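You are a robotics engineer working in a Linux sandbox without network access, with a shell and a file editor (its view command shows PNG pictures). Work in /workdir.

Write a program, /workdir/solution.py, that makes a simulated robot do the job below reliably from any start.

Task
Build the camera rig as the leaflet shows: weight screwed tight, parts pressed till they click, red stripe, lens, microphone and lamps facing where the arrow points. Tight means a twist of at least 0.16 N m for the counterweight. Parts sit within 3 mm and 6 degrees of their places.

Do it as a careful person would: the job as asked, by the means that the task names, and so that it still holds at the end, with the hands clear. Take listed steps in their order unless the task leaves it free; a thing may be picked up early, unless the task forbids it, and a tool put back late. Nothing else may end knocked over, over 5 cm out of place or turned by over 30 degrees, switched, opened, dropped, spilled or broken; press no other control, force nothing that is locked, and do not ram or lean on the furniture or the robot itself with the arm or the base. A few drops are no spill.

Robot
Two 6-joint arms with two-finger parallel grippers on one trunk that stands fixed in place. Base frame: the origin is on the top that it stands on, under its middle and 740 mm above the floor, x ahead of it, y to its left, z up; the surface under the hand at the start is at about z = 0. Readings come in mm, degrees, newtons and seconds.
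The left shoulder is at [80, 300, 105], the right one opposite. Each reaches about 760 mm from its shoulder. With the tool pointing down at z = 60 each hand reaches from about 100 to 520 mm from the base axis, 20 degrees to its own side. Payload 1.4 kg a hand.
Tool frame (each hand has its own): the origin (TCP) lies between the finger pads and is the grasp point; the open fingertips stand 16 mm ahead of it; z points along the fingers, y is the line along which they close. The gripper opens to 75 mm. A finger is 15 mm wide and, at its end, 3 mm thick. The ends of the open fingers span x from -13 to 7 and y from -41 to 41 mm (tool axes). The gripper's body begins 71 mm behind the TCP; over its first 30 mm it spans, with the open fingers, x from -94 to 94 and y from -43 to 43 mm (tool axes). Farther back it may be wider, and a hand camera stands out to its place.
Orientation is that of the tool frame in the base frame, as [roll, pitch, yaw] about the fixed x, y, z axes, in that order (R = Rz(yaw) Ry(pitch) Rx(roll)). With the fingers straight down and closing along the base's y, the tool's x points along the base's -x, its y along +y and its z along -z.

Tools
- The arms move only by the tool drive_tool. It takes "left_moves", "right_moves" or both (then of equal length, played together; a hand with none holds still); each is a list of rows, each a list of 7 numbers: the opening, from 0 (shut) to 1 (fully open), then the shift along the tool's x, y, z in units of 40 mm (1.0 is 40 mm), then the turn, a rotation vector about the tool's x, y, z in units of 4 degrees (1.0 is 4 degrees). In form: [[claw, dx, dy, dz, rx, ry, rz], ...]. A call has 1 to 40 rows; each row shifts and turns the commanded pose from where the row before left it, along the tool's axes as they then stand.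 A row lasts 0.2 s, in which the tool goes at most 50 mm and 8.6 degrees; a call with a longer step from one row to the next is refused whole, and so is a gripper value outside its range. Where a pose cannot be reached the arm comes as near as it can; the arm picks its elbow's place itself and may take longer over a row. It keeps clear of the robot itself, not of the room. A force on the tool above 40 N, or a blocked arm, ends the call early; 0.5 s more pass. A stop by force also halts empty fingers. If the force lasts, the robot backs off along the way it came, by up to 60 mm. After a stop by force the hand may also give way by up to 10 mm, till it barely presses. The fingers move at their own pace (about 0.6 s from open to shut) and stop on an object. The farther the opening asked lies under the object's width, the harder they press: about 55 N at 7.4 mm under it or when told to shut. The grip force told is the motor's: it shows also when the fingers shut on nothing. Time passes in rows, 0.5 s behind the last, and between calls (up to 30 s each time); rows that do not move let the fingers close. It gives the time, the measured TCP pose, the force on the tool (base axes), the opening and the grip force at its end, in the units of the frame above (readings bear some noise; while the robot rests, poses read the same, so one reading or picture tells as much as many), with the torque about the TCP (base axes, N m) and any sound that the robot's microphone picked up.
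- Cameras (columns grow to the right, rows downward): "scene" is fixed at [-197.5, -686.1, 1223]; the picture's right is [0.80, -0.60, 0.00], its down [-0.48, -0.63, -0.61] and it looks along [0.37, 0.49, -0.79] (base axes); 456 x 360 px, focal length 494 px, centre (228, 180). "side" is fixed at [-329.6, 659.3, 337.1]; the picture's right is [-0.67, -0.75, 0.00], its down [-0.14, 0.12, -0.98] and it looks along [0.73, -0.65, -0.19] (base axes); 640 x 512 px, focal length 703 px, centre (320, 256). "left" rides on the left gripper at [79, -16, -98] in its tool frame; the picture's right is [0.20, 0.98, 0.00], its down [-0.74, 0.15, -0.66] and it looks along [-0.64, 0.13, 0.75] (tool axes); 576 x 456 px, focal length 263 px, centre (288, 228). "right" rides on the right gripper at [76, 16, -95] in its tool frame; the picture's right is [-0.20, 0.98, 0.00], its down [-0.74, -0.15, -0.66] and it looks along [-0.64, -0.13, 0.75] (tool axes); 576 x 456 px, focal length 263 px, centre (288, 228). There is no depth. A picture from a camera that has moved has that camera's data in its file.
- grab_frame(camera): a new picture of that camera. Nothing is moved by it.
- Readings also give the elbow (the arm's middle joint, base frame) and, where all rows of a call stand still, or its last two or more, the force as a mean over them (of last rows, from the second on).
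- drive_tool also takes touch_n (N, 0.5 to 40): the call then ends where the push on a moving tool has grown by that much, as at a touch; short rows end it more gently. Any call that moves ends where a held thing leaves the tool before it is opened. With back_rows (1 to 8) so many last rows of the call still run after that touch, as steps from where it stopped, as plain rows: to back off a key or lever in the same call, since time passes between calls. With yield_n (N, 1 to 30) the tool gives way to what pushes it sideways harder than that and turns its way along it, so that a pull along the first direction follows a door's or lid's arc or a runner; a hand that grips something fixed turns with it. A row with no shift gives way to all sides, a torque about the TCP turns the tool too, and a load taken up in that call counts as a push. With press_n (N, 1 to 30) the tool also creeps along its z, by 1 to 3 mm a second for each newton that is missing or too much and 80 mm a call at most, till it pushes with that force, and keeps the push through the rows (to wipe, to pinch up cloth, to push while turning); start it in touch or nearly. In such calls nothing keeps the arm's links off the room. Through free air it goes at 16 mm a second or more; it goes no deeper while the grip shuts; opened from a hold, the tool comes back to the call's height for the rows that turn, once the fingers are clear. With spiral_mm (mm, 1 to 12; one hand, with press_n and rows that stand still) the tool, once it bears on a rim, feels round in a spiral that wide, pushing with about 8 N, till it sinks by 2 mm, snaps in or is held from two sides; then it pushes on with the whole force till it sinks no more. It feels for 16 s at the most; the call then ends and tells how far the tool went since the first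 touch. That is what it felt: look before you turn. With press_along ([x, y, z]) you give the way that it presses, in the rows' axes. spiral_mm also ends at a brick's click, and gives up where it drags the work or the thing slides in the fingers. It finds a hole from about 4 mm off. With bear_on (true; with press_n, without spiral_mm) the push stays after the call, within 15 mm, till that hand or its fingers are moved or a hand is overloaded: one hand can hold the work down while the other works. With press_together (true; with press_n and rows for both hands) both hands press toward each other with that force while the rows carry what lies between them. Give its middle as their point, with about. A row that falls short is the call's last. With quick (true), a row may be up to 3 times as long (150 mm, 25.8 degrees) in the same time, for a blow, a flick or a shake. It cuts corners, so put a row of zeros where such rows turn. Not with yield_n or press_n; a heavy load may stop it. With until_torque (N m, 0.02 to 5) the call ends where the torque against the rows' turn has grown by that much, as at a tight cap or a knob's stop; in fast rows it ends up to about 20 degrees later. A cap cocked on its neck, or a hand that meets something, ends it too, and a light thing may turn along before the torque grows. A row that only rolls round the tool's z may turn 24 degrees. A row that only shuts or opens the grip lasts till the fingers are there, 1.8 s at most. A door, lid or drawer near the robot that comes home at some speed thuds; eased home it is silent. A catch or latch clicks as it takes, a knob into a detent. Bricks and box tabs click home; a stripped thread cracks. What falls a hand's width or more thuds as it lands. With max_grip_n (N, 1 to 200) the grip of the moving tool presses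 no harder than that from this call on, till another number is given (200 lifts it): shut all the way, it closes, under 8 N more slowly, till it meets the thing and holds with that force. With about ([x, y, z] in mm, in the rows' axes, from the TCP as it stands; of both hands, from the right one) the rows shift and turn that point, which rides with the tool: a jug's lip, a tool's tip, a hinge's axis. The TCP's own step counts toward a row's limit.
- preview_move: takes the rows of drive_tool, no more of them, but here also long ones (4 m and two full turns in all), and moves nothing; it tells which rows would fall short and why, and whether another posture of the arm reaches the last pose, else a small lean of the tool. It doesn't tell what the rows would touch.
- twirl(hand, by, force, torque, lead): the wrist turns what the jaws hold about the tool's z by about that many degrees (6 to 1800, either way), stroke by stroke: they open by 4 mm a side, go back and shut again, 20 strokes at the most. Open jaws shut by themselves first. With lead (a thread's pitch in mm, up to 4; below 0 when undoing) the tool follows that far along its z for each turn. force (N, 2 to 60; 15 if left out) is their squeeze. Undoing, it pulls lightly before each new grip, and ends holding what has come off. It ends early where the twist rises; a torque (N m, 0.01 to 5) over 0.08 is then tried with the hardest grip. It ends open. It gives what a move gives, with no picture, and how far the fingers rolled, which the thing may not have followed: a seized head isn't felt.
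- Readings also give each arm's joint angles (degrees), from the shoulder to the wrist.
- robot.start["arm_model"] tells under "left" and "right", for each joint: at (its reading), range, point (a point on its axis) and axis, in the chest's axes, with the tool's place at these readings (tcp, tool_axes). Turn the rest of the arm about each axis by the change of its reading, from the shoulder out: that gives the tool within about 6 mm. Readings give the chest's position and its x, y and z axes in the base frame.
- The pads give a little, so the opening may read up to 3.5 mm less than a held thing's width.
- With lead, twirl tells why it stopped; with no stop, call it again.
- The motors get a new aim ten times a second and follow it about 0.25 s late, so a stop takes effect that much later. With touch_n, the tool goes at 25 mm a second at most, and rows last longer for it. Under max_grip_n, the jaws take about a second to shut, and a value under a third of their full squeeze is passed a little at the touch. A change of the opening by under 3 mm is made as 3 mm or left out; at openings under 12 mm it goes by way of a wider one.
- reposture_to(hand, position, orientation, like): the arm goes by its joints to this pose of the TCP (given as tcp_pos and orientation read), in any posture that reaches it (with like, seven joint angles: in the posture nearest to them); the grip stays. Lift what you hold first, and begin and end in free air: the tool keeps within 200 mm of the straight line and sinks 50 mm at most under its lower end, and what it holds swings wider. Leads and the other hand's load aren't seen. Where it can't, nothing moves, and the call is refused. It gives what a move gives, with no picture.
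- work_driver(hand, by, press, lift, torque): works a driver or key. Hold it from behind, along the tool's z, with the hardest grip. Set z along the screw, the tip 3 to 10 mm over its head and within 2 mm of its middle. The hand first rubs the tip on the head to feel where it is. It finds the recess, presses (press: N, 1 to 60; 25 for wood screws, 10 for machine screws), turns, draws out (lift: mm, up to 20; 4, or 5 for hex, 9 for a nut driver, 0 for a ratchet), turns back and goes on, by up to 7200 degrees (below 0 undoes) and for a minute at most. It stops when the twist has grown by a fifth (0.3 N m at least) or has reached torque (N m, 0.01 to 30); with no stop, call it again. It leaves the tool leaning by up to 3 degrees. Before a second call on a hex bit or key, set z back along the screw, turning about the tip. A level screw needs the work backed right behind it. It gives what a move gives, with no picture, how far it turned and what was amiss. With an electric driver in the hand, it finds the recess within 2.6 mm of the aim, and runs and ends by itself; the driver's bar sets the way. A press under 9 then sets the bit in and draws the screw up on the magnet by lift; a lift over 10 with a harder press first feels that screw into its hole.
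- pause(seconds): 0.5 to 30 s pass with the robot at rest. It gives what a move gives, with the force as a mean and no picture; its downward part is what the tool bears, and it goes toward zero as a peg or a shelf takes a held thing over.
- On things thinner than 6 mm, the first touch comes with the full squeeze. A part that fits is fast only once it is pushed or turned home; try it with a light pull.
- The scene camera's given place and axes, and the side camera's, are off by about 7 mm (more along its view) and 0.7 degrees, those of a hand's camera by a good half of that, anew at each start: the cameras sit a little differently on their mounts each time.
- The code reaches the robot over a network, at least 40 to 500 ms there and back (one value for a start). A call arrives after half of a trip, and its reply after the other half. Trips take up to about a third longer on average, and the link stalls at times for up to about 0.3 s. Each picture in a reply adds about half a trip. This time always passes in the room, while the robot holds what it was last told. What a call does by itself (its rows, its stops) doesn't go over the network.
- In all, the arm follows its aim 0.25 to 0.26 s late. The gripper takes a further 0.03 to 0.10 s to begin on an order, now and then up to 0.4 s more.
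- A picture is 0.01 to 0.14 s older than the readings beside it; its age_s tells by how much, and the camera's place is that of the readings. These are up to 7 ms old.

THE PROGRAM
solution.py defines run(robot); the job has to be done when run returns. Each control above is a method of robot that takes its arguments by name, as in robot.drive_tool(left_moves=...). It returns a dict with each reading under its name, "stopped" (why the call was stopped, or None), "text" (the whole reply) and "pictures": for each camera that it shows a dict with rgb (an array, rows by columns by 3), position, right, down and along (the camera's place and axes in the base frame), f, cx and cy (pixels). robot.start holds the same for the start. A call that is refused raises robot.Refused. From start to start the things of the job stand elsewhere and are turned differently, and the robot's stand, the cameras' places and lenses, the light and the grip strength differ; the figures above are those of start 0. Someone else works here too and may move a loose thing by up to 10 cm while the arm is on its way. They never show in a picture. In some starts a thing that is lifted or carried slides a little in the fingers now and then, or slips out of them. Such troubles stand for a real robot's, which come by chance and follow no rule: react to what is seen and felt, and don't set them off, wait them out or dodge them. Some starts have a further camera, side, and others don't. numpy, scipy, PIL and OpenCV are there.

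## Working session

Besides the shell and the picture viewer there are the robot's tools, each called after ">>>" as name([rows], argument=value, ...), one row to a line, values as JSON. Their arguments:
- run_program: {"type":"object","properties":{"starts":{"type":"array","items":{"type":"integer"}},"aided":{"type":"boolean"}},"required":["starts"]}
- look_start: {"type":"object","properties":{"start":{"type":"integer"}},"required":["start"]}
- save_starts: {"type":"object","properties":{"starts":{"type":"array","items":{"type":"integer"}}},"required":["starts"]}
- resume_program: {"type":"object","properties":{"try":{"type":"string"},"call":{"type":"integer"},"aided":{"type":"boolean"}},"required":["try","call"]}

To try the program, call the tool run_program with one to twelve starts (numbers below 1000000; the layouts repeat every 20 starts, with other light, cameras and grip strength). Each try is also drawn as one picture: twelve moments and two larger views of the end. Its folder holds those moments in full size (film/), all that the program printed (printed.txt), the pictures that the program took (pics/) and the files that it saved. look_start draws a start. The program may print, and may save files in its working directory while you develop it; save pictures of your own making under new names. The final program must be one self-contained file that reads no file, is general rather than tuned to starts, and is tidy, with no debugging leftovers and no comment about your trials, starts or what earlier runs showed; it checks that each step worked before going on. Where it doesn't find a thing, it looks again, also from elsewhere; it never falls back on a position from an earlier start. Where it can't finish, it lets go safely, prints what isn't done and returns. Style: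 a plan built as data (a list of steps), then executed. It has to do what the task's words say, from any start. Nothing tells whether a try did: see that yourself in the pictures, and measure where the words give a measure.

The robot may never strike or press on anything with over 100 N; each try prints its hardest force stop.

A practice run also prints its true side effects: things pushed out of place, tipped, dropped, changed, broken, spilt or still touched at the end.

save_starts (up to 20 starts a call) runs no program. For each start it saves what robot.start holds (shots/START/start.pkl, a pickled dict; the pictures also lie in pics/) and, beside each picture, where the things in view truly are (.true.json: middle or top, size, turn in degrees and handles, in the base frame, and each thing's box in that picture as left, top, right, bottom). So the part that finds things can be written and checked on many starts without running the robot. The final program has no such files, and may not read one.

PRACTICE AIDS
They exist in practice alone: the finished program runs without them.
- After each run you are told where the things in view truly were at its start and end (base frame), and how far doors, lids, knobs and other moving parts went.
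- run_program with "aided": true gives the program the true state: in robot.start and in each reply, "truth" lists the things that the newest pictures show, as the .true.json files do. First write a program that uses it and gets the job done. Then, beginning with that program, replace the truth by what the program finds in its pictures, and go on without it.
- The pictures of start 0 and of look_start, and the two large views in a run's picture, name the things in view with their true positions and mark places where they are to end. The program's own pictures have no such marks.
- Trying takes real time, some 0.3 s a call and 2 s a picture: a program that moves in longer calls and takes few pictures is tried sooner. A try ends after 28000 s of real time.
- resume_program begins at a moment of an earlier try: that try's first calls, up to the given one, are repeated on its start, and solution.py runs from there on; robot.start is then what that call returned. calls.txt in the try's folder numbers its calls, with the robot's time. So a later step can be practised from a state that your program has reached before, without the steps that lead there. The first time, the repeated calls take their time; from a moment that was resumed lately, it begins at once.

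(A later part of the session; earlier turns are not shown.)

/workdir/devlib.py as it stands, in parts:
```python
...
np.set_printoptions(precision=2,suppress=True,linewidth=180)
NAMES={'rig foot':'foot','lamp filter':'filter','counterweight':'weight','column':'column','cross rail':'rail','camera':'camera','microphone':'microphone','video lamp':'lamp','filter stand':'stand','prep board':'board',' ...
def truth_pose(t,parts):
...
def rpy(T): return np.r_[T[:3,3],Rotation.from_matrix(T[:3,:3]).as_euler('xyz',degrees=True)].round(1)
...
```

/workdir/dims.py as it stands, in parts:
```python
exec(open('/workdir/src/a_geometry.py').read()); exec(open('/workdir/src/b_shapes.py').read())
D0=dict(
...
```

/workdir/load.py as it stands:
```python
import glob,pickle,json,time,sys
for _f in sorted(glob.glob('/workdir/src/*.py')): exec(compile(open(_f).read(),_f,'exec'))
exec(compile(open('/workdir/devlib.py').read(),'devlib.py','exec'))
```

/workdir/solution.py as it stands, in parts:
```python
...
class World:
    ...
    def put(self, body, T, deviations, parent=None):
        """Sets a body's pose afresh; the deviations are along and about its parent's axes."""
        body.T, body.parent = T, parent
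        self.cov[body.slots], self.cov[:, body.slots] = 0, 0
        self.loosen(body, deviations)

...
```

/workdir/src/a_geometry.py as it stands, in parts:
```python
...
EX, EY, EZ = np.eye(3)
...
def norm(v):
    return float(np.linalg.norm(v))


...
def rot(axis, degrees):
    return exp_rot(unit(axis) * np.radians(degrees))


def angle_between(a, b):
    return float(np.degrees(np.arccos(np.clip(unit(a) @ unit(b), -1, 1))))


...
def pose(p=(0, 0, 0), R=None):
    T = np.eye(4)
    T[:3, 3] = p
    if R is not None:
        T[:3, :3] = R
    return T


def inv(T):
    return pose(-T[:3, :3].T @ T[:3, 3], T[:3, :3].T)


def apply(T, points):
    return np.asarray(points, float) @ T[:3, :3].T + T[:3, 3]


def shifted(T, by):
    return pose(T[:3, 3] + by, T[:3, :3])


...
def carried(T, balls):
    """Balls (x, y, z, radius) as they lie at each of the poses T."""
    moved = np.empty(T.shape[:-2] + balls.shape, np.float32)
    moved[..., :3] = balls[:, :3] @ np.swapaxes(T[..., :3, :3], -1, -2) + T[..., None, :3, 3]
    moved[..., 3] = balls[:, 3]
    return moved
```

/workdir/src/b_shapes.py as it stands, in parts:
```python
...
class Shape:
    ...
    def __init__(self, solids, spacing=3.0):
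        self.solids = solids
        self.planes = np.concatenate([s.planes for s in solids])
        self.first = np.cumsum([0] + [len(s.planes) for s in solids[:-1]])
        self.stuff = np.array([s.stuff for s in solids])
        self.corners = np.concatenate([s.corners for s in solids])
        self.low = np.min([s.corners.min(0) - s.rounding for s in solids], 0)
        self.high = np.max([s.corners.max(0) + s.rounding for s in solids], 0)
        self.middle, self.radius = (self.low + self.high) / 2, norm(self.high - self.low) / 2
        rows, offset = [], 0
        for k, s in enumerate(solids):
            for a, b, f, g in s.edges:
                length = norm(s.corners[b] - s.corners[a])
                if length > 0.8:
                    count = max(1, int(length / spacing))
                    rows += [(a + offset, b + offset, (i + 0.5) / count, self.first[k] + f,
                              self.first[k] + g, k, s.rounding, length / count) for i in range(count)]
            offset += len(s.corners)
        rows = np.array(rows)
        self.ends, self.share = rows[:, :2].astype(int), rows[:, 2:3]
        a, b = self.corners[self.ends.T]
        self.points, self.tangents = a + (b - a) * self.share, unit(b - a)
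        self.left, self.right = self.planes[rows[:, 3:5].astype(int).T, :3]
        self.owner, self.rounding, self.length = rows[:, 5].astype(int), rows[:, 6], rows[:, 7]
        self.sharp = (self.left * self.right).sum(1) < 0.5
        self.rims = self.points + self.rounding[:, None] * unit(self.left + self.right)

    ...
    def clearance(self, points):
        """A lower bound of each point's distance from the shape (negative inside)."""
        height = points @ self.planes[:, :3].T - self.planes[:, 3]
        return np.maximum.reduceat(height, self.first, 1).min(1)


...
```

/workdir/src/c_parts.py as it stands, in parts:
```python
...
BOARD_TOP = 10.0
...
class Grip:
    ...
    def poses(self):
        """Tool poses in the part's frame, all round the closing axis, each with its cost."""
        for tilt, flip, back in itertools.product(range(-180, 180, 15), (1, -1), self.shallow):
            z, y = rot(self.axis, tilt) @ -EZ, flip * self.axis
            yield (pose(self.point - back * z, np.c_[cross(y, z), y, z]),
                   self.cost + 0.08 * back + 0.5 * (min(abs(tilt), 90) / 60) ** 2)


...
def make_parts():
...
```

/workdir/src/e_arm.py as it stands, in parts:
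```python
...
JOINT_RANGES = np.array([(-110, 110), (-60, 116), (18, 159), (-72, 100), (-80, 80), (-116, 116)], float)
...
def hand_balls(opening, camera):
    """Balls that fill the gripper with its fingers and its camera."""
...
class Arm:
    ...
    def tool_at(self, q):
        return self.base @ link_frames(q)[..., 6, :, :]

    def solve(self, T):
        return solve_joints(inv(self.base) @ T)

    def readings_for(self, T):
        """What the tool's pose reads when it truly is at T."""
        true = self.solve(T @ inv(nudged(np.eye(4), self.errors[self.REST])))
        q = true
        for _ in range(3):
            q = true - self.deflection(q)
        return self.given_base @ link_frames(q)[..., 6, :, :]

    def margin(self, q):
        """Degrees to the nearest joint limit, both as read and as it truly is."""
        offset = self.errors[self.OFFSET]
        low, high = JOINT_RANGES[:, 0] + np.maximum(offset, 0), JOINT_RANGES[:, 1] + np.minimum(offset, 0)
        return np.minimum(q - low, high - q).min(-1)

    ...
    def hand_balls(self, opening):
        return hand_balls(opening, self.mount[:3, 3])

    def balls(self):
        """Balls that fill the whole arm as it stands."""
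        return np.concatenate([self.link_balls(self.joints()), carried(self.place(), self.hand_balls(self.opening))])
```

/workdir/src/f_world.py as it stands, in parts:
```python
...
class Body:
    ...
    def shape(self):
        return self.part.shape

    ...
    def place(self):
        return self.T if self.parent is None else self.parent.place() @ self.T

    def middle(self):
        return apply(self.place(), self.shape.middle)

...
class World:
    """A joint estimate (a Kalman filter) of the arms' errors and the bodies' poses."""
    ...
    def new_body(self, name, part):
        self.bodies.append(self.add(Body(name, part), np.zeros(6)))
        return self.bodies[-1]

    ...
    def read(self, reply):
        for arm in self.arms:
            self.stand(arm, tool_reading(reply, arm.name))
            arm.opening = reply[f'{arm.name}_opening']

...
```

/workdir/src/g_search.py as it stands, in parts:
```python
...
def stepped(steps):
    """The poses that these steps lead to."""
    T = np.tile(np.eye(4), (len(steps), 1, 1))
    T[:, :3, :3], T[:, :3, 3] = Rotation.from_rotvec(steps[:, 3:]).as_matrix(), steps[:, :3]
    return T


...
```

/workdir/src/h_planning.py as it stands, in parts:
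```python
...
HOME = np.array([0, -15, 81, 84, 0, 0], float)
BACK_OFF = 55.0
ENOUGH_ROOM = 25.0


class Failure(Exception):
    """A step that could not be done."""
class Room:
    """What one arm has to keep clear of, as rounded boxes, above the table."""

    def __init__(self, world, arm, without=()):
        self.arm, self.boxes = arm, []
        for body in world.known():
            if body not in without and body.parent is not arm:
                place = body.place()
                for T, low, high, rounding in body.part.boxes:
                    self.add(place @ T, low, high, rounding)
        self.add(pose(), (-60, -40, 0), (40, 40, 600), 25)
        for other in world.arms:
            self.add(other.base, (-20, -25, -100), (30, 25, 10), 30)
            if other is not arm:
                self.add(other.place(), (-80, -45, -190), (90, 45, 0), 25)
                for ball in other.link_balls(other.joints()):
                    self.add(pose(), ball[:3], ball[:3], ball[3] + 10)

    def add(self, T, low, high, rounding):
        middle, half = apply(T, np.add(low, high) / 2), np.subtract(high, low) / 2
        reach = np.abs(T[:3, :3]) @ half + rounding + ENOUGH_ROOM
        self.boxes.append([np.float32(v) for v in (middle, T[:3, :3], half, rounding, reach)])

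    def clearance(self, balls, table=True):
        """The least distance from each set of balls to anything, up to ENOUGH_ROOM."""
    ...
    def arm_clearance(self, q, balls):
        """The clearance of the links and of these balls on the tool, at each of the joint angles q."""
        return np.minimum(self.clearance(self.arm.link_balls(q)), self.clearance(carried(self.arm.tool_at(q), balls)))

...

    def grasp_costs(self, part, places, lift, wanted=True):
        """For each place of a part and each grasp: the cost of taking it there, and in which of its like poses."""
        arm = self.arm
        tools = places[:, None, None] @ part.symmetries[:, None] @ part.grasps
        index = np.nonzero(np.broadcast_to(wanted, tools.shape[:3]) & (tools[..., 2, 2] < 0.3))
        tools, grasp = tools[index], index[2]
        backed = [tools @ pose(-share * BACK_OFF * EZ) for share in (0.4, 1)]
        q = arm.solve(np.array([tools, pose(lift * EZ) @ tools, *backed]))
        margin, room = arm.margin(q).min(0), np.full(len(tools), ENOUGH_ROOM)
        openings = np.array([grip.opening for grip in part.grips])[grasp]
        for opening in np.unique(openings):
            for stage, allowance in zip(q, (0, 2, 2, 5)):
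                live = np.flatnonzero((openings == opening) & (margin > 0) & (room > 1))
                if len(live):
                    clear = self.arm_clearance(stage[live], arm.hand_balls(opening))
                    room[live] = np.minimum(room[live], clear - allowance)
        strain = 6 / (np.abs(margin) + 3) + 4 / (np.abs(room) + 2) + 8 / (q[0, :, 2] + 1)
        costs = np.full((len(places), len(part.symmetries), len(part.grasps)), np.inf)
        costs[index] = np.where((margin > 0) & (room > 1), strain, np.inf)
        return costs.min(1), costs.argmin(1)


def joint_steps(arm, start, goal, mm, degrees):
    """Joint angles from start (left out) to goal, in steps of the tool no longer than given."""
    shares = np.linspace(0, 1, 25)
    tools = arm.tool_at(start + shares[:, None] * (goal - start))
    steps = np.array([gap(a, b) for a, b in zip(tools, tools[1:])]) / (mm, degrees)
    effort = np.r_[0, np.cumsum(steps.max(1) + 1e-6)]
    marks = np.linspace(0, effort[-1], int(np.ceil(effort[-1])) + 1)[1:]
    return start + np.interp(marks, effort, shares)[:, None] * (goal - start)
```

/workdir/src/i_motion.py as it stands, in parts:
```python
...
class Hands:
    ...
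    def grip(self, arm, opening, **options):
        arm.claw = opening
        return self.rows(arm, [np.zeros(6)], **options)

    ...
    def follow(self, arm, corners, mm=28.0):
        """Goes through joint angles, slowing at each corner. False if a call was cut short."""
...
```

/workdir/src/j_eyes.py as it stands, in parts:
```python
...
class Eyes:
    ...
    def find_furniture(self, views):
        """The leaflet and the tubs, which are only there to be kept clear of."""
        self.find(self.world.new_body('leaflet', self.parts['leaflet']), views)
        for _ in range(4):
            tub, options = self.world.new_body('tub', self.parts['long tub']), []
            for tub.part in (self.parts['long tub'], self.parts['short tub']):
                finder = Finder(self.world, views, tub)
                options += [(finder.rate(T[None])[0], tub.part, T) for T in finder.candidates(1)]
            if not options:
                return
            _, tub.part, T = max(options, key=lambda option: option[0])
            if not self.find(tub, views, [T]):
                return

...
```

```bash
cd /workdir && cat > src/k_legs.py <<'EOF'


# ---------------------------------------------------------------- choosing grasps

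LIFT = 25.0
REGRASP_COST = 5.0


class Leg:
    """One pick and place. The body, turned to its like pose, is held with the tool at 'hold' in its frame."""

    def __init__(self, cost, arm=None, grip=None, like=None, hold=None, place=None):
        self.cost, self.arm, self.grip, self.like, self.hold, self.place = cost, arm, grip, like, hold, place


class Mover:
    """Plans how a body gets to a pose, if need be by way of free places on the table."""

    def __init__(self, world, body, shunned=()):
        """shunned lists (arm, grip) that have failed and should be avoided."""
        self.world, self.body, self.part = world, body, body.part
        self.rooms = [Room(world, arm, [body], alone=True) for arm in world.arms]
        self.takes = self.costs(body.place()[None], LIFT)
        for costs, arm in zip(self.takes[0], world.arms):
            costs += self.part.costs + [1.5 * shunned.count((arm, grip)) for grip in self.part.grips]

    def costs(self, places, lift, wanted=(True, True)):
        """Costs and like poses, each by arm, place and grasp."""
        costs, likes = zip(*[room.grasp_costs(self.part, places, lift, want) for room, want in zip(self.rooms, wanted)])
        return np.array(costs), np.array(likes)

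    def leg(self, places, lift, onward=0.0):
        """The best leg to one of the places, given what it costs to go on from each."""
        puts, likes = self.costs(places, lift, np.isfinite(self.takes[0][:, 0]))
        way = np.linalg.norm(places[:, :3, 3] - self.body.place()[:3, 3], axis=1)
        total = self.takes[0] + puts + (onward + way / 400)[:, None]
        a, p, g = np.unravel_index(total.argmin(), total.shape)
        first, second = self.part.symmetries[[self.takes[1][a, 0, g], likes[a, p, g]]]
        return Leg(total[a, p, g], self.world.arms[a], self.part.grips[g], first @ inv(second),
                   second @ self.part.grasps[g], places[p])

    def by_way_of(self, places, goals, lift):
        """The best first leg to one of the places, from which a second one gets to one of the goals."""
        puts = self.costs(goals, lift)[0].min(1, keepdims=True) + self.part.costs
        best = Leg(np.inf)
        for batch in np.array_split(places, 1 + len(places) // 150) if np.isfinite(puts).any() else []:
            onward = (self.costs(batch, LIFT, np.isfinite(puts[:, 0]))[0] + puts).min((0, 2))
            onward += np.linalg.norm(batch[:, :3, 3] - goals[0, :3, 3], axis=1) / 400 + 1
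            order = np.argsort(onward)[:np.isfinite(onward).sum()]
            if len(order):
                best = min(best, self.leg(batch[order], LIFT, onward[order]), key=lambda leg: leg.cost)
            if best.cost < 2 * REGRASP_COST:
                break
        return best

    def free_places(self, R):
        """Poses in random order at which the body, turned by R, lies flat and clear of the rest."""
        board = next(body for body in self.world.bodies if body.name == 'board')
        chance, count = np.random.default_rng(0), 3000
        places = stepped(np.c_[chance.uniform((140, -480), (520, 480), (count, 2)), np.zeros((count, 3)),
                               chance.uniform(-np.pi, np.pi, count)])
        lying = pose(R=R)
        lying[2, 3] = -apply(lying, self.part.balls[:, :3])[:, 2].min()
        places = places @ lying
        points = apply(inv(board.place()), carried(places, self.part.balls)[..., :3])
        beyond = (np.abs(points[..., :2]) - board.shape.high[:2]).max(2)
        on_board = beyond.max(1) < -6
        places[on_board, 2, 3] += BOARD_TOP
        places = places[on_board | (beyond.min(1) > 8)]
        room = Room(self.world, self.world.arms[0], [self.body, board], alone=True)
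        return places[room.clearance(carried(places, self.part.balls), table=False) > 15][:900]

    def towards(self, goal, lift):
        """The next leg. Its place is None where it ends at the goal."""
        direct = self.leg(goal[None], lift)
        direct.place = None
        if direct.cost < 1.5 * REGRASP_COST:
            return direct
        upright = self.free_places(np.eye(3))
        best = min(direct, self.by_way_of(upright, goal[None], lift), key=lambda leg: leg.cost)
        nearness = np.linalg.norm(upright[:, :3, 3] - goal[:3, 3], axis=1) / 100
        if np.isinf(best.cost) and angle_between(self.body.place()[:3, 2], EZ) > 5:
            best = self.leg(upright, LIFT, nearness)
        if np.isinf(best.cost):
            side = max(SIDES_DOWN, key=lambda R: R[2] @ self.body.place()[2, :3])
            best = self.by_way_of(self.free_places(side), upright[np.argsort(nearness)[:200]], LIFT)
        if np.isinf(best.cost):
            raise Failure(f'no way was found to move the {self.body.name}')
        return best
EOF
python - <<'EOF'
import re
p='/workdir/src/h_planning.py'; s=open(p).read()
s=s.replace('''    def __init__(self, world, arm, without=()):
        self.arm, self.boxes = arm, []''','''    def __init__(self, world, arm, without=(), alone=False):
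        """alone is for plans that are carried out when the other arm is out of the way."""
        self.arm, self.boxes = arm, []''')
s=s.replace("            if other is not arm:\n                self.add(other.place()","            if other is not arm and not alone:\n                self.add(other.place()")
open(p,'w').write(s)
EOF
cat > truthworld.py <<'EOF'
from load import *
class Fake:
    def __init__(s,k): s.start=pickle.load(open(f'/workdir/shots/{k}/start.pkl','rb'))
def truth_list(k):
    T={}
    for f in glob.glob(f'/workdir/shots/{k}/pics/*.true.json'):
        for t in json.load(open(f))['things']:
            if t['name'] in NAMES: T[t['name']+str(t['centre'])]=t
    return list(T.values())
def truth_world(k,P):
    w=World(Fake(k))
    for t in truth_list(k):
        n=NAMES[t['name']]
        if n=='tub': part=P['long tub' if t['size'][0]>250 else 'short tub']
        else: part=P[n]
        R=rot(EZ,t['yaw']); mid=part.shape.middle
        if n=='leaflet': mid=np.array((0,96.5,133))
        if t['tilt']>80: R=R@(rot(EX,90) if t['centre'][2]<20 else rot(EY,90))
        T=pose(np.array(t['centre'])-R@mid,R)
        if n=='tub': T[2,3]=0
        if n in('lamp','weight','camera') and 3<t['tilt']<80: T[2,3]=10 if n=='lamp' else T[2,3]
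        w.put(w.new_body(n,part),T,FLAT)
    return w
EOF
cat > t14.py <<'EOF'
from truthworld import *
P=make_parts(); print({k:len(p.grasps) for k,p in P.items()})
SEATS=[('weight','foot',(0,62,17),14),('column','foot',(0,-15,17),18.3),('rail','column',(0,0,99.7),10),('camera','rail',(0,0,16.1),8.4),('microphone','camera',(0,-.4,65.4),8),('lamp','rail',(115,0,16.1),12),('lamp','rail',(-115,0,16.1),12),('filter','lamp0',(0,-6.7,43.8),44),('filter','lamp1',(0,-6.7,43.8),44)]
for k in map(int,sys.argv[1:]):
    w=truth_world(k,P); done={'foot':[b for b in w.bodies if b.name=='foot'][0]}; out=[]; t0=time.time()
    for n,on,seat,d in SEATS:
        goal=done[on].place()@pose(seat); cands=[b for b in w.bodies if b.name==n and b not in done.values()]
        if not cands: out.append(n[:4]+':unseen'); continue
        b=min(cands,key=lambda b:norm(b.middle()-goal[:3,3])); s=n[:4]+':'
        try:
            for i in range(5):
                L=Mover(w,b).towards(goal,d+10)
                tilt=angle_between(L.hold[:3,2],-EZ)
                s+='%s%d/%.0f/%.1f>'%(L.arm.name[0],[g for g in dict.fromkeys(b.part.grips)].index(L.grip),tilt,L.cost)
                if L.place is None: break
                b.T=L.place; s+=str(L.place[:2,3].round().astype(int))
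        except Failure as e: s+='FAIL'
        b.T=goal; done[n if n not in('lamp','filter') else n+str(int(n+'0' in done))]=b; out.append(s)
    print(k,'%.0fs'%(time.time()-t0),' '.join(out),flush=True)
EOF
timeout 550 python t14.py 0 1 4 6 8 9
```

```text
{'board': 0, 'foot': 0, 'weight': 96, 'column': 42, 'rail': 48, 'camera': 66, 'microphone': 117, 'lamp': 205, 'filter': 116, 'stand': 0, 'full stand': 0, 'leaflet': 0, 'long tub': 0, 'short tub': 0}
0 4s weig:r0/15/2.4> colu:l0/0/6.5>[234  71]r0/75/3.4> rail:FAIL came:l0/0/4.6>[163  43]r0/45/1.8> micr:l0/30/5.6>[382 169]r0/45/3.3> lamp:r3/45/3.6> lamp:r0/45/7.2>[392 154]l0/45/2.7> filt:r0/0/6.5>[ 396 -293]r1/45/3.3> filt:r0/0/6.4>[ 171 -141]l0/60/3.1>
1 14s weig:r0/30/2.3> colu:l0/0/7.2>[243 349]r0/75/3.9> rail:l0/30/2.7> came:l0/0/4.6>[163  43]r0/45/1.7> micr:l0/30/4.4>[409 278]l0/30/4.1>[409 278]l0/30/4.1>[409 278]l0/30/4.1>[409 278]l0/30/4.1>[409 278] lamp:r0/30/6.1>[ 409 -176]r3/45/3.4> lamp:r3/30/8.9>[ 396 -221]l3/60/5.2> filt:r0/15/6.2>[ 404 -292]r1/60/3.4> filt:r1/30/7.0>[ 402 -107]l1/60/3.7>Traceback (most recent call last):
  File "/workdir/t14.py", line 12, in <module>
    L=Mover(w,b).towards(goal,d+10)
  File "/workdir/src/k_legs.py", line 79, in towards
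    upright = self.free_places(np.eye(3))
  File "/workdir/src/k_legs.py", line 58, in free_places
    board = next(body for body in self.world.bodies if body.name == 'board')
StopIteration
```

```bash
cd /workdir && cat > t15.py <<'EOF'
from truthworld import *
P=make_parts()
w=truth_world(1,P); foot=[b for b in w.bodies if b.name=='foot'][0]; col=[b for b in w.bodies if b.name=='column'][0]
goal=foot.place()@pose((0,-15,17)); part=col.part
for arm in w.arms[:1]:
  room=Room(w,arm,[col],alone=True)
  for nm,pl in (('start',col.place()),('goal',goal)):
    print(arm.name,nm)
    for g,G in enumerate(part.grasps):
      if abs(norm(G[:3,3]-(0,0,78)))>1: continue
      row=[]
      for S in part.symmetries:
        T=pl@S@G; q=arm.solve(np.array([T,shifted(T,28*EZ),T@pose(-55*EZ)])); m=arm.margin(q)
        row.append('%4.0f %4.0f %4.0f|%3.0f'%(*m,room.arm_clearance(q,arm.hand_balls(56)).min()))
      print('%4.0f'%angle_between(G[:3,2],-EZ),'  '.join(row))
EOF
python t15.py
```

```text
left start
 150 -124 -123  -61|-198  -127 -127 -132|-193   -73  -74  -77|-197   -77  -78  -84|-196
 135  -61  -64  -54|-155  -127 -126 -139|-150   -69  -71  -75|-146   -73  -75  -84|-143
 120  -58  -62  -47|-97  -124 -121  -41|-101   -63  -66  -70|-94   -69  -71  -82|-94
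 105  -52  -57  -39|-64  -108  -97  -36|-64   -56  -59  -64|-64   -62  -65  -78|-64
 105  -52  -55  -31|-114  -105 -104 -140|-124   -44  -46  -53|-109   -50  -52  -66|-109
  90  -64  -64  -64|-41   -10   -6  -64|-31   -64  -64  -64|-25   -64  -64  -70|-25
  90   -7  -12  -10|-56   -74  -64   -4|-56   -35  -38  -46|-56   -43  -46  -62|-56
  75    9    9    5|-41   -21  -21    7| -9   -26  -30  -38|-19   -35  -39  -54| -9
   0   19   13    7| 24    19   13    7| 19     4    4    4| 22   -26  -26  -26| 19
   0    4    4    4| 22   -26  -26  -26| 19    19   13    7| 24    19   13    7| 19
  75  -26  -30  -38|-19   -35  -39  -54| -9     9    9    5|-41   -21  -21    7| -9
  90  -35  -38  -46|-56   -43  -46  -62|-56    -7  -12  -10|-56   -74  -64   -4|-56
  90  -64  -64  -64|-25   -64  -64  -70|-25   -64  -64  -64|-41   -10   -6  -64|-31
 105  -44  -46  -53|-109   -50  -52  -66|-109   -52  -55  -31|-114  -105 -104 -140|-124
 105  -56  -59  -64|-64   -62  -65  -78|-64   -52  -57  -39|-64  -108  -97  -36|-64
 120  -63  -66  -70|-94   -69  -71  -82|-94   -58  -62  -47|-97  -124 -121  -41|-101
 135  -69  -71  -75|-146   -73  -75  -84|-143   -61  -64  -54|-155  -127 -126 -139|-150
 150  -73  -74  -77|-197   -77  -78  -84|-196  -124 -123  -61|-198  -127 -127 -132|-193
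left goal
 150  -94  -92 -101|-175   -94  -92 -100|-176  -113 -110 -118|-164  -109 -108 -119|-168
 135  -89  -86 -100|-130   -90  -88 -101|-132  -114 -117 -110|-108  -115 -116 -111|-112
 120  -78  -73  -95|-76   -81  -77  -98|-79  -105 -107 -102|-62  -105 -108 -103|-63
 105  -49  -41  -76|-46   -57  -50  -88|-46   -95  -98  -93|-41   -95  -98  -94|-42
 105  -59  -55  -79|-86   -63  -59  -86|-98   -86  -89  -85|-76   -86  -89  -85|-77
  90   13   13    1| -7     6    6   -5|-25   -85  -87  -84|-14   -85  -88  -84|-13
  90  -64  -64  -64|-53   -64  -64  -64|-32   -76  -78  -76|-35   -75  -78  -76|-36
  75  -31  -31  -10|  7   -20  -20    5|-35   -65  -68  -67|-35   -65  -68  -66|-19
   0    8    1   -6| 17     8    2   -5| 17   -17  -17  -17| 21   -10  -10  -10| 21
   0  -17  -17  -17| 21   -10  -10  -10| 21     8    1   -6| 17     8    2   -5| 17
  75  -65  -68  -67|-35   -65  -68  -66|-19   -31  -31  -10|  7   -20  -20    5|-35
  90  -76  -78  -76|-35   -75  -78  -76|-36   -64  -64  -64|-53   -64  -64  -64|-32
  90  -85  -87  -84|-14   -85  -88  -84|-13    13   13    1| -7     6    6   -5|-25
 105  -86  -89  -85|-76   -86  -89  -85|-77   -59  -55  -79|-86   -63  -59  -86|-98
 105  -95  -98  -93|-41   -95  -98  -94|-42   -49  -41  -76|-46   -57  -50  -88|-46
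 120 -105 -107 -102|-62  -105 -108 -103|-63   -78  -73  -95|-76   -81  -77  -98|-79
 135 -114 -117 -110|-108  -115 -116 -111|-112   -89  -86 -100|-130   -90  -88 -101|-132
 150 -113 -110 -118|-164  -109 -108 -119|-168   -94  -92 -101|-175   -94  -92 -100|-176
```

```bash
cd /workdir && cat > t16.py <<'EOF'
from load import *
P=make_parts(); part=P['column']; grip=part.grips[0]
for T,c in grip.poses():
    if norm(T[:3,3]-(0,0,78))<1 and T[1,1]>0 and T[2,2]<0:
        o=[]
        for opening, back in ((grip.width + 5, 0), (grip.opening, 12), (grip.opening, 30)):
            hb=hand_balls(opening, np.array([80, 0, -97])); balls = carried(T @ pose(-back * EZ), hb)
            c=part.shape.clearance(balls[:, :3]) - balls[:, 3]; o.append((c.min().round(1),hb[c.argmin()].round(0).tolist()))
        print(angle_between(T[:3,2],-EZ),o)
EOF
python t16.py
```

```text
90.0 [(np.float64(1.6), [-24.0, -20.0, -12.0, 5.0]), (np.float64(6.0), [-21.0, -34.0, -21.0, 6.0]), (np.float64(9.0), [-18.0, -32.0, -4.0, 4.0])]
75.0 [(np.float64(0.5), [-21.0, -22.0, -21.0, 6.0]), (np.float64(5.1), [-12.0, -34.0, -21.0, 6.0]), (np.float64(8.6), [-12.0, -31.0, 3.0, 3.0])]
59.99999999999999 [(np.float64(1.4), [-24.0, -20.0, -12.0, 5.0]), (np.float64(5.5), [-2.0, -34.0, -21.0, 6.0]), (np.float64(8.8), [-1.0, -32.0, -4.0, 4.0])]
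45.0 [(np.float64(-0.0), [-4.0, -23.0, -32.0, 8.0]), (np.float64(5.7), [7.0, -34.0, -21.0, 6.0]), (np.float64(7.6), [-8.0, -30.0, 9.0, 2.0])]
29.999999999999993 [(np.float64(-1.1), [7.0, -23.0, -32.0, 8.0]), (np.float64(6.3), [-1.0, -33.0, -12.0, 5.0]), (np.float64(7.8), [7.0, -31.0, 3.0, 3.0])]
14.999999999999996 [(np.float64(0.4), [-21.0, -22.0, -21.0, 6.0]), (np.float64(6.5), [7.0, -33.0, -12.0, 5.0]), (np.float64(7.0), [-3.0, -30.0, 9.0, 2.0])]
0.0 [(np.float64(2.7), [-16.0, -20.0, -12.0, 5.0]), (np.float64(8.4), [-24.0, -33.0, -12.0, 5.0]), (np.float64(7.1), [-8.0, -30.0, 9.0, 2.0])]
14.999999999999996 [(np.float64(1.0), [-16.0, -23.0, -32.0, 8.0]), (np.float64(6.3), [-8.0, -33.0, -12.0, 5.0]), (np.float64(7.3), [2.0, -30.0, 9.0, 2.0])]
29.999999999999993 [(np.float64(-0.3), [-4.0, -23.0, -32.0, 8.0]), (np.float64(5.9), [-1.0, -33.0, -12.0, 5.0]), (np.float64(6.8), [-18.0, -32.0, -4.0, 4.0])]
45.0 [(np.float64(1.1), [7.0, -23.0, -32.0, 8.0]), (np.float64(6.3), [-2.0, -34.0, -21.0, 6.0]), (np.float64(7.8), [1.0, -31.0, 3.0, 3.0])]
59.99999999999999 [(np.float64(0.6), [7.0, -23.0, -32.0, 8.0]), (np.float64(6.7), [-4.0, -36.0, -32.0, 8.0]), (np.float64(7.6), [7.0, -31.0, 3.0, 3.0])]
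75.0 [(np.float64(2.7), [-24.0, -20.0, -12.0, 5.0]), (np.float64(6.8), [7.0, -36.0, -32.0, 8.0]), (np.float64(8.2), [7.0, -33.0, -12.0, 5.0])]
90.0 [(np.float64(2.7), [-24.0, -20.0, -12.0, 5.0]), (np.float64(14.3), [6.0, -39.0, -56.0, 11.0]), (np.float64(15.2), [-12.0, -31.0, 3.0, 3.0])]
```

```bash
cd /workdir && python - <<'EOF'
p='/workdir/src/b_shapes.py'; s=open(p).read()
s=s.replace('''        self.low = np.min([s.corners.min(0) - s.rounding for s in solids], 0)
        self.high = np.max([s.corners.max(0) + s.rounding for s in solids], 0)
''','''        self.lows = np.array([s.corners.min(0) - s.rounding for s in solids])
        self.highs = np.array([s.corners.max(0) + s.rounding for s in solids])
        self.low, self.high = self.lows.min(0), self.highs.max(0)
''')
s=s.replace('''        return np.maximum.reduceat(height, self.first, 1).min(1)
''','''        beyond = np.maximum(self.lows - points[:, None], points[:, None] - self.highs).max(2)
        return np.maximum(np.maximum.reduceat(height, self.first, 1), beyond).min(1)
''')
open(p,'w').write(s)
p='/workdir/truthworld.py'; s=open(p).read()
s=s.replace('''    return w
''','''    if not any(b.name=='board' for b in w.bodies):
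        f=[b for b in w.bodies if b.name=='foot'][0]
        w.put(w.new_body('board',P['board']),pose(f.T[:3,3]+(35,0,-10),rot(EZ,-90)),FLAT)
    return w
''')
open(p,'w').write(s)
EOF
timeout 550 python t14.py 0 1 4 6 8 9
```

```text
{'board': 0, 'foot': 0, 'weight': 96, 'column': 74, 'rail': 48, 'camera': 66, 'microphone': 117, 'lamp': 205, 'filter': 116, 'stand': 0, 'full stand': 0, 'leaflet': 0, 'long tub': 0, 'short tub': 0}
0 4s weig:r0/15/2.4> colu:r0/30/1.5> rail:FAIL came:l0/0/4.6>[163  43]r0/45/1.8> micr:l0/30/5.6>[382 169]r0/45/3.3> lamp:r3/45/3.6> lamp:r0/45/7.2>[392 154]l0/45/2.7> filt:r0/0/6.5>[ 396 -293]r1/45/3.3> filt:r0/0/6.4>[ 171 -141]l0/60/3.1>
1 14s weig:r0/30/2.3> colu:r0/45/1.5> rail:l0/30/2.7> came:l0/0/4.6>[163  43]r0/45/1.7> micr:l0/30/4.4>[409 278]l0/30/4.1>[409 278]l0/30/4.1>[409 278]l0/30/4.1>[409 278]l0/30/4.1>[409 278] lamp:r0/30/6.1>[ 409 -176]r3/45/3.4> lamp:r3/30/8.9>[ 396 -221]l3/60/5.2> filt:r0/15/6.2>[ 404 -292]r1/60/3.4> filt:r1/30/7.0>[ 402 -107]l1/60/3.7>
4 50s weig:r0/15/2.3> colu:r0/30/1.4> rail:r0/15/7.0>[ 409 -176]r0/30/2.9> came:r0/45/2.0> micr:l0/30/4.0>[227 187]l0/30/3.8>[227 187]l0/30/3.8>[227 187]l0/30/3.8>[227 187]l0/30/3.8>[227 187] lamp:r0/45/8.0>[ 409 -258]r3/45/4.3> lamp:r0/30/4.3>[ 357 -171]r0/30/3.8>[ 357 -171]r0/30/3.8>[ 357 -171]r0/30/3.8>[ 357 -171]r0/30/3.8>[ 357 -171] filt:r0/0/4.9>[ 343 -321]r0/15/3.6>[ 343 -321]r0/15/3.6>[ 343 -321]r0/15/3.6>[ 343 -321]r0/15/3.6>[ 343 -321] filt:r0/15/8.5>[ 398 -126]l0/60/5.0>
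6 6s weig:r0/30/2.6> colu:r0/45/1.6> rail:l0/30/2.7> came:l0/45/2.8> micr:l0/0/5.5>[400 311]l0/45/3.1> lamp:r0/45/2.8> lamp:r1/120/10.9>[461 -73]l3/60/6.5>[323 263]l0/15/6.5>[294 394]l3/45/3.8> filt:r0/45/5.4> filt:r0/15/6.8>[ 294 -289]l1/60/4.3>
8 2s weig:l0/30/2.2> colu:l0/15/1.7> rail:l0/15/4.7> came:l0/15/5.4>[326 432]l1/45/2.8> micr:l0/0/5.5>[423 338]l0/45/2.8> lamp:r0/45/2.4> lamp:r0/15/8.7>[ 144 -130]l3/30/4.3> filt:r0/60/3.3> filt:l1/45/4.2>
9 16s weig:l0/30/2.4> colu:r0/45/1.5> rail:l0/30/2.7> came:l0/30/3.5> micr:l0/30/4.1>[371 220]l0/30/3.9>[371 220]l0/30/3.9>[371 220]l0/30/3.9>[371 220]l0/30/3.9>[371 220] lamp:r0/30/5.7>[ 404 -292]r3/45/3.6> lamp:r3/120/11.6>[ 411 -172]l3/45/14.3>[290 472]l3/30/6.1> filt:r0/15/6.2>[ 404 -292]r1/60/3.4> filt:r1/30/7.0>[ 402 -107]l1/60/3.7>
```

```bash
cd /workdir && cat > t15.py <<'EOF'
from truthworld import *
P=make_parts()
w=truth_world(1,P); g=lambda n:[b for b in w.bodies if b.name==n][0]
foot=g('foot'); g('column').T=foot.place()@pose((0,-15,17)); g('rail').T=g('column').T@pose((0,0,99.7)); g('camera').T=g('rail').T@pose((0,0,16.1))
goal=g('camera').T@pose((0,-.4,65.4)); b=g('microphone')
for i in range(2):
    M=Mover(w,b); d=M.leg(goal[None],18); print(d.cost); L=M.towards(goal,18); print(L.cost,rpy(L.place)); b.T=L.place
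M=Mover(w,b); puts=M.costs(goal[None],18)[0]
print(np.argwhere(np.isfinite(puts+M.takes[0])),(puts+M.takes[0]).min())
EOF
python t15.py
```

```text
inf
3.880267510781339 [409.2 277.6  10.    0.    0.   61. ]
inf
3.5862656850530397 [409.2 277.6  10.    0.    0.   61. ]
[] inf
```

```bash
cd /workdir && python - <<'EOF'
p='/workdir/src/e_arm.py'; s=open(p).read()
s=s.replace('''    def readings_for(self, T):''','''    def eased(self, T):
        """The tool poses T, leant outwards about the TCP as far as the wrist needs to reach them."""
        T = T.copy()
        for _ in range(3):
            q = self.solve(T)
            excess = np.clip(q[..., 3] - min(self.errors[self.OFFSET][3], 0) - JOINT_RANGES[3, 1] + 4, 0, 15)
            heading = np.radians(q[..., 0])
            axis = np.stack([np.sin(heading), -np.cos(heading), 0 * heading], -1)
            lean = Rotation.from_rotvec((0.7 * np.radians(excess)[..., None] * axis).reshape(-1, 3))
            T[..., :3, :3] = lean.as_matrix().reshape(T[..., :3, :3].shape) @ T[..., :3, :3]
        return T

    def readings_for(self, T):''')
open(p,'w').write(s)
p='/workdir/src/h_planning.py'; s=open(p).read()
old=s[s.index("    def grasp_costs"):s.index("def joint_steps")]
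new='''    def grasp_costs(self, part, places, lift, wanted=True, skew=0):
        """For each place of a part and each grasp: the cost of taking it there, and in which of its like poses.

        skew is a turn of the tool about its x axis, which the part is left to follow."""
        arm = self.arm
        tools = places[:, None, None] @ part.symmetries[:, None] @ (part.grasps @ pose(R=rot(EX, skew)))
        index = np.nonzero(np.broadcast_to(wanted, tools.shape[:3]) & (tools[..., 2, 2] < 0.3))
        margin = arm.margin(arm.solve(tools[index]))
        index, margin = tuple(i[margin > 0] for i in index), margin[margin > 0]
        costs, tools = np.full(tools.shape[:3], np.inf), tools[index]
        if len(tools):
            lifted = pose(lift * EZ) @ tools
            stages = [tools, arm.eased(lifted) if lift == LIFT else lifted]
            q = arm.solve(np.array(stages + [arm.eased(tools @ pose(-back * EZ)) for back in (20, BACK_OFF)]))
            margin, room = np.minimum(margin, arm.margin(q).min(0) + 3), np.full(len(tools), ENOUGH_ROOM)
            margin[arm.margin(q).min(0) < 0] = 0
            lean = np.degrees(np.arccos(np.minimum((arm.tool_at(q[2])[:, :3, 1] * tools[:, :3, 1]).sum(1), 1)))
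            openings = np.array([grip.opening for grip in part.grips])[index[2]]
            for opening in np.unique(openings):
                for stage, allowance in zip(q, (0, 2, 2, 5)):
                    live = np.flatnonzero((openings == opening) & (margin > 0) & (room > 1) & (lean < 12))
                    if len(live):
                        clear = self.arm_clearance(stage[live], arm.hand_balls(opening))
                        room[live] = np.minimum(room[live], clear - allowance)
            strain = 6 / (margin + 3) + 4 / (np.abs(room) + 2) + 8 / (q[0, :, 2] + 1) + (lean + 2 * abs(skew)) / 10
            costs[index] = np.where((margin > 0) & (room > 1) & (lean < 12), strain, np.inf)
        return costs.min(1), costs.argmin(1)


'''
s=s.replace(old,new).replace("BACK_OFF = 55.0\n","BACK_OFF = 55.0\nLIFT = 25.0\n")
open(p,'w').write(s)
p='/workdir/src/k_legs.py'; s=open(p).read()
s=s.replace("LIFT = 25.0\n","")
open(p,'w').write(s)
EOF
cat > t15.py <<'EOF'
from truthworld import *
P=make_parts()
w=truth_world(1,P); g=lambda n:[b for b in w.bodies if b.name==n][0]
foot=g('foot'); g('column').T=foot.place()@pose((0,-15,17)); g('rail').T=g('column').T@pose((0,0,99.7)); g('camera').T=g('rail').T@pose((0,0,16.1))
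goal=g('camera').T@pose((0,-.4,65.4)); b=g('microphone'); part=b.part
for arm in w.arms[:1]:
  room=Room(w,arm,[b],alone=True)
  for k,G in enumerate(part.grasps):
      if norm(G[:3,3]-part.grips[k].point)>1 or G[2,2]>.3: continue
      T=goal@G; q=arm.solve(np.array([T,shifted(T,18*EZ),arm.eased(T@pose(-55*EZ))])); m=arm.margin(q)
      print(part.grips[k].point,T[:3,2].round(2),q[0].round(),m.round(),room.arm_clearance(q,arm.hand_balls(52)).round())
EOF
python t15.py
```

```text
[  0. -12.  30.] [-0.97 -0.    0.26] [ -34.   78.    0.  210.   33. -170.] [-110. -111.  -87.] [-31. -23. -14.]
[  0. -12.  30.] [-0.97 -0.    0.26] [-35.  87.   0. 201.  34.  10.] [-101. -103.  -79.] [-37. -46. -27.]
[  0. -12.  30.] [-1. -0. -0.] [-34.  72.   0. 198.  34. 180.] [ -98. -100.  -77.] [-9. -2. -9.]
[  0. -12.  30.] [-1. -0. -0.] [-34.  80.   0. 190.  34.  -0.] [-90. -91. -69.] [-41. -32. -16.]
[  0. -12.  30.] [-0.97 -0.   -0.26] [-35.  65.   0. 187.  34. 170.] [-87. -89. -67.] [-5.  9. -5.]
[  0. -12.  30.] [-0.97 -0.   -0.26] [-34.  74.   0. 178.  33. -10.] [-78. -80. -59.] [-20. -12.  -5.]
[  0. -12.  30.] [-0.87 -0.   -0.5 ] [-37.  58.   0. 176.  32. 159.] [-76. -77. -57.] [-4.  7. -1.]
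[  0. -12.  30.] [-0.87 -0.   -0.5 ] [-34.  67.   0. 168.  29. -19.] [-68. -70. -50.] [-17.  -8.   3.]
[  0. -12.  30.] [-0.71 -0.   -0.71] [-40.  52.   0. 165.  27. 149.] [-65. -66. -47.] [-6.  4. 14.]
[  0. -12.  30.] [-0.71 -0.   -0.71] [-35.  61.   0. 159.  24. -27.] [-59. -60. -41.] [-7. -2.  6.]
[  0. -12.  30.] [-0.5  -0.   -0.87] [-44.  47.   0. 155.  20. 140.] [-55. -57. -26.] [ 3. 12. 19.]
[  0. -12.  30.] [-0.5  -0.   -0.87] [-37.  55.   0. 150.  18. -34.] [-50. -52. -33.] [-4.  6. 14.]
[  0. -12.  30.] [-0.26 -0.   -0.97] [-49.  38.   9. 143.  11. 132.] [-43. -49. -17.] [ 8. 15. 24.]
[  0. -12.  30.] [-0.26 -0.   -0.97] [-40.  49.   0. 142.  10. -40.] [-42. -44. -17.] [ 2. 12. 17.]
[  0. -12.  30.] [ 0.  0. -1.] [-55.  20.  40. 120.   0. 125.] [-20. -27.  -9.] [ 9. 19. 24.]
[  0. -12.  30.] [ 0.  0. -1.] [-45.  44.   0. 136.   0. -45.] [-36. -37.   6.] [ 6. 14. 23.]
[  0. -12.  30.] [ 0.26  0.   -0.97] [-62.  10.  58. 105. -13. 119.] [ -5. -10.  -1.] [ 9. 22. 24.]
[  0. -12.  30.] [ 0.26  0.   -0.97] [-50.  25.  31. 114. -11. -49.] [-14. -23.   5.] [ 9. 17. 24.]
[  0. -12.  30.] [ 0.5   0.   -0.87] [-68.   3.  73.  93. -28. 115.] [1. 1. 4.] [ 9. 24. 24.]
[  0. -12.  30.] [ 0.5   0.   -0.87] [-55.  13.  50.  98. -24. -52.] [ 2. -4.  4.] [ 8. 21. 24.]
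[  0. -12.  30.] [ 0.71  0.   -0.71] [-73.  -2.  86.  80. -43. 113.] [3. 3. 4.] [10. 24. -7.]
[  0. -12.  30.] [ 0.71  0.   -0.71] [-62.   4.  66.  85. -39. -53.] [15. 11.  4.] [ 8. 24. 24.]
[  0. -12.  30.] [ 0.87  0.   -0.5 ] [-77.  -5.  98.  64. -57. 116.] [ 0.  0. 13.] [ 11.  13. -35.]
[  0. -12.  30.] [ 0.87  0.   -0.5 ] [-68.  -3.  81.  69. -53. -51.] [27. 26. 11.] [10. 24.  9.]
[  0. -12.  30.] [ 0.97  0.   -0.26] [-78.  -7. 113.  36. -71. 130.] [-14. -14.   5.] [ -1.   5. -48.]
[  0. -12.  30.] [ 0.97  0.   -0.26] [-73. -10.  97.  45. -68. -41.] [12. 12.  6.] [ 12.  23. -25.]
[  0. -12.  30.] [ 1.  0. -0.] [-77.   0. 133. -44. -77. 180.] [-64. -64. -64.] [ -7.  -1. -44.]
[  0. -12.  30.] [ 1.  0. -0.] [-77. -12. 121. -19. -77.  -0.] [ 3.  3. -8.] [ 11.  11. -44.]
[  0. -12.  30.] [0.97 0.   0.26] [ -73.   27.  133. -113.  -68. -139.] [-41. -36. -72.] [-10. -15. -25.]
[  0. -12.  30.] [0.97 0.   0.26] [-78.   9. 129. -99. -71.  50.] [-27. -22. -67.] [  5.   5. -48.]
[ 0. 10. 26.] [-0.26 -0.   -0.97] [-39.  51.   0. 141.   9. -38.] [-41. -43. -24.] [-11.  -3.  15.]
```

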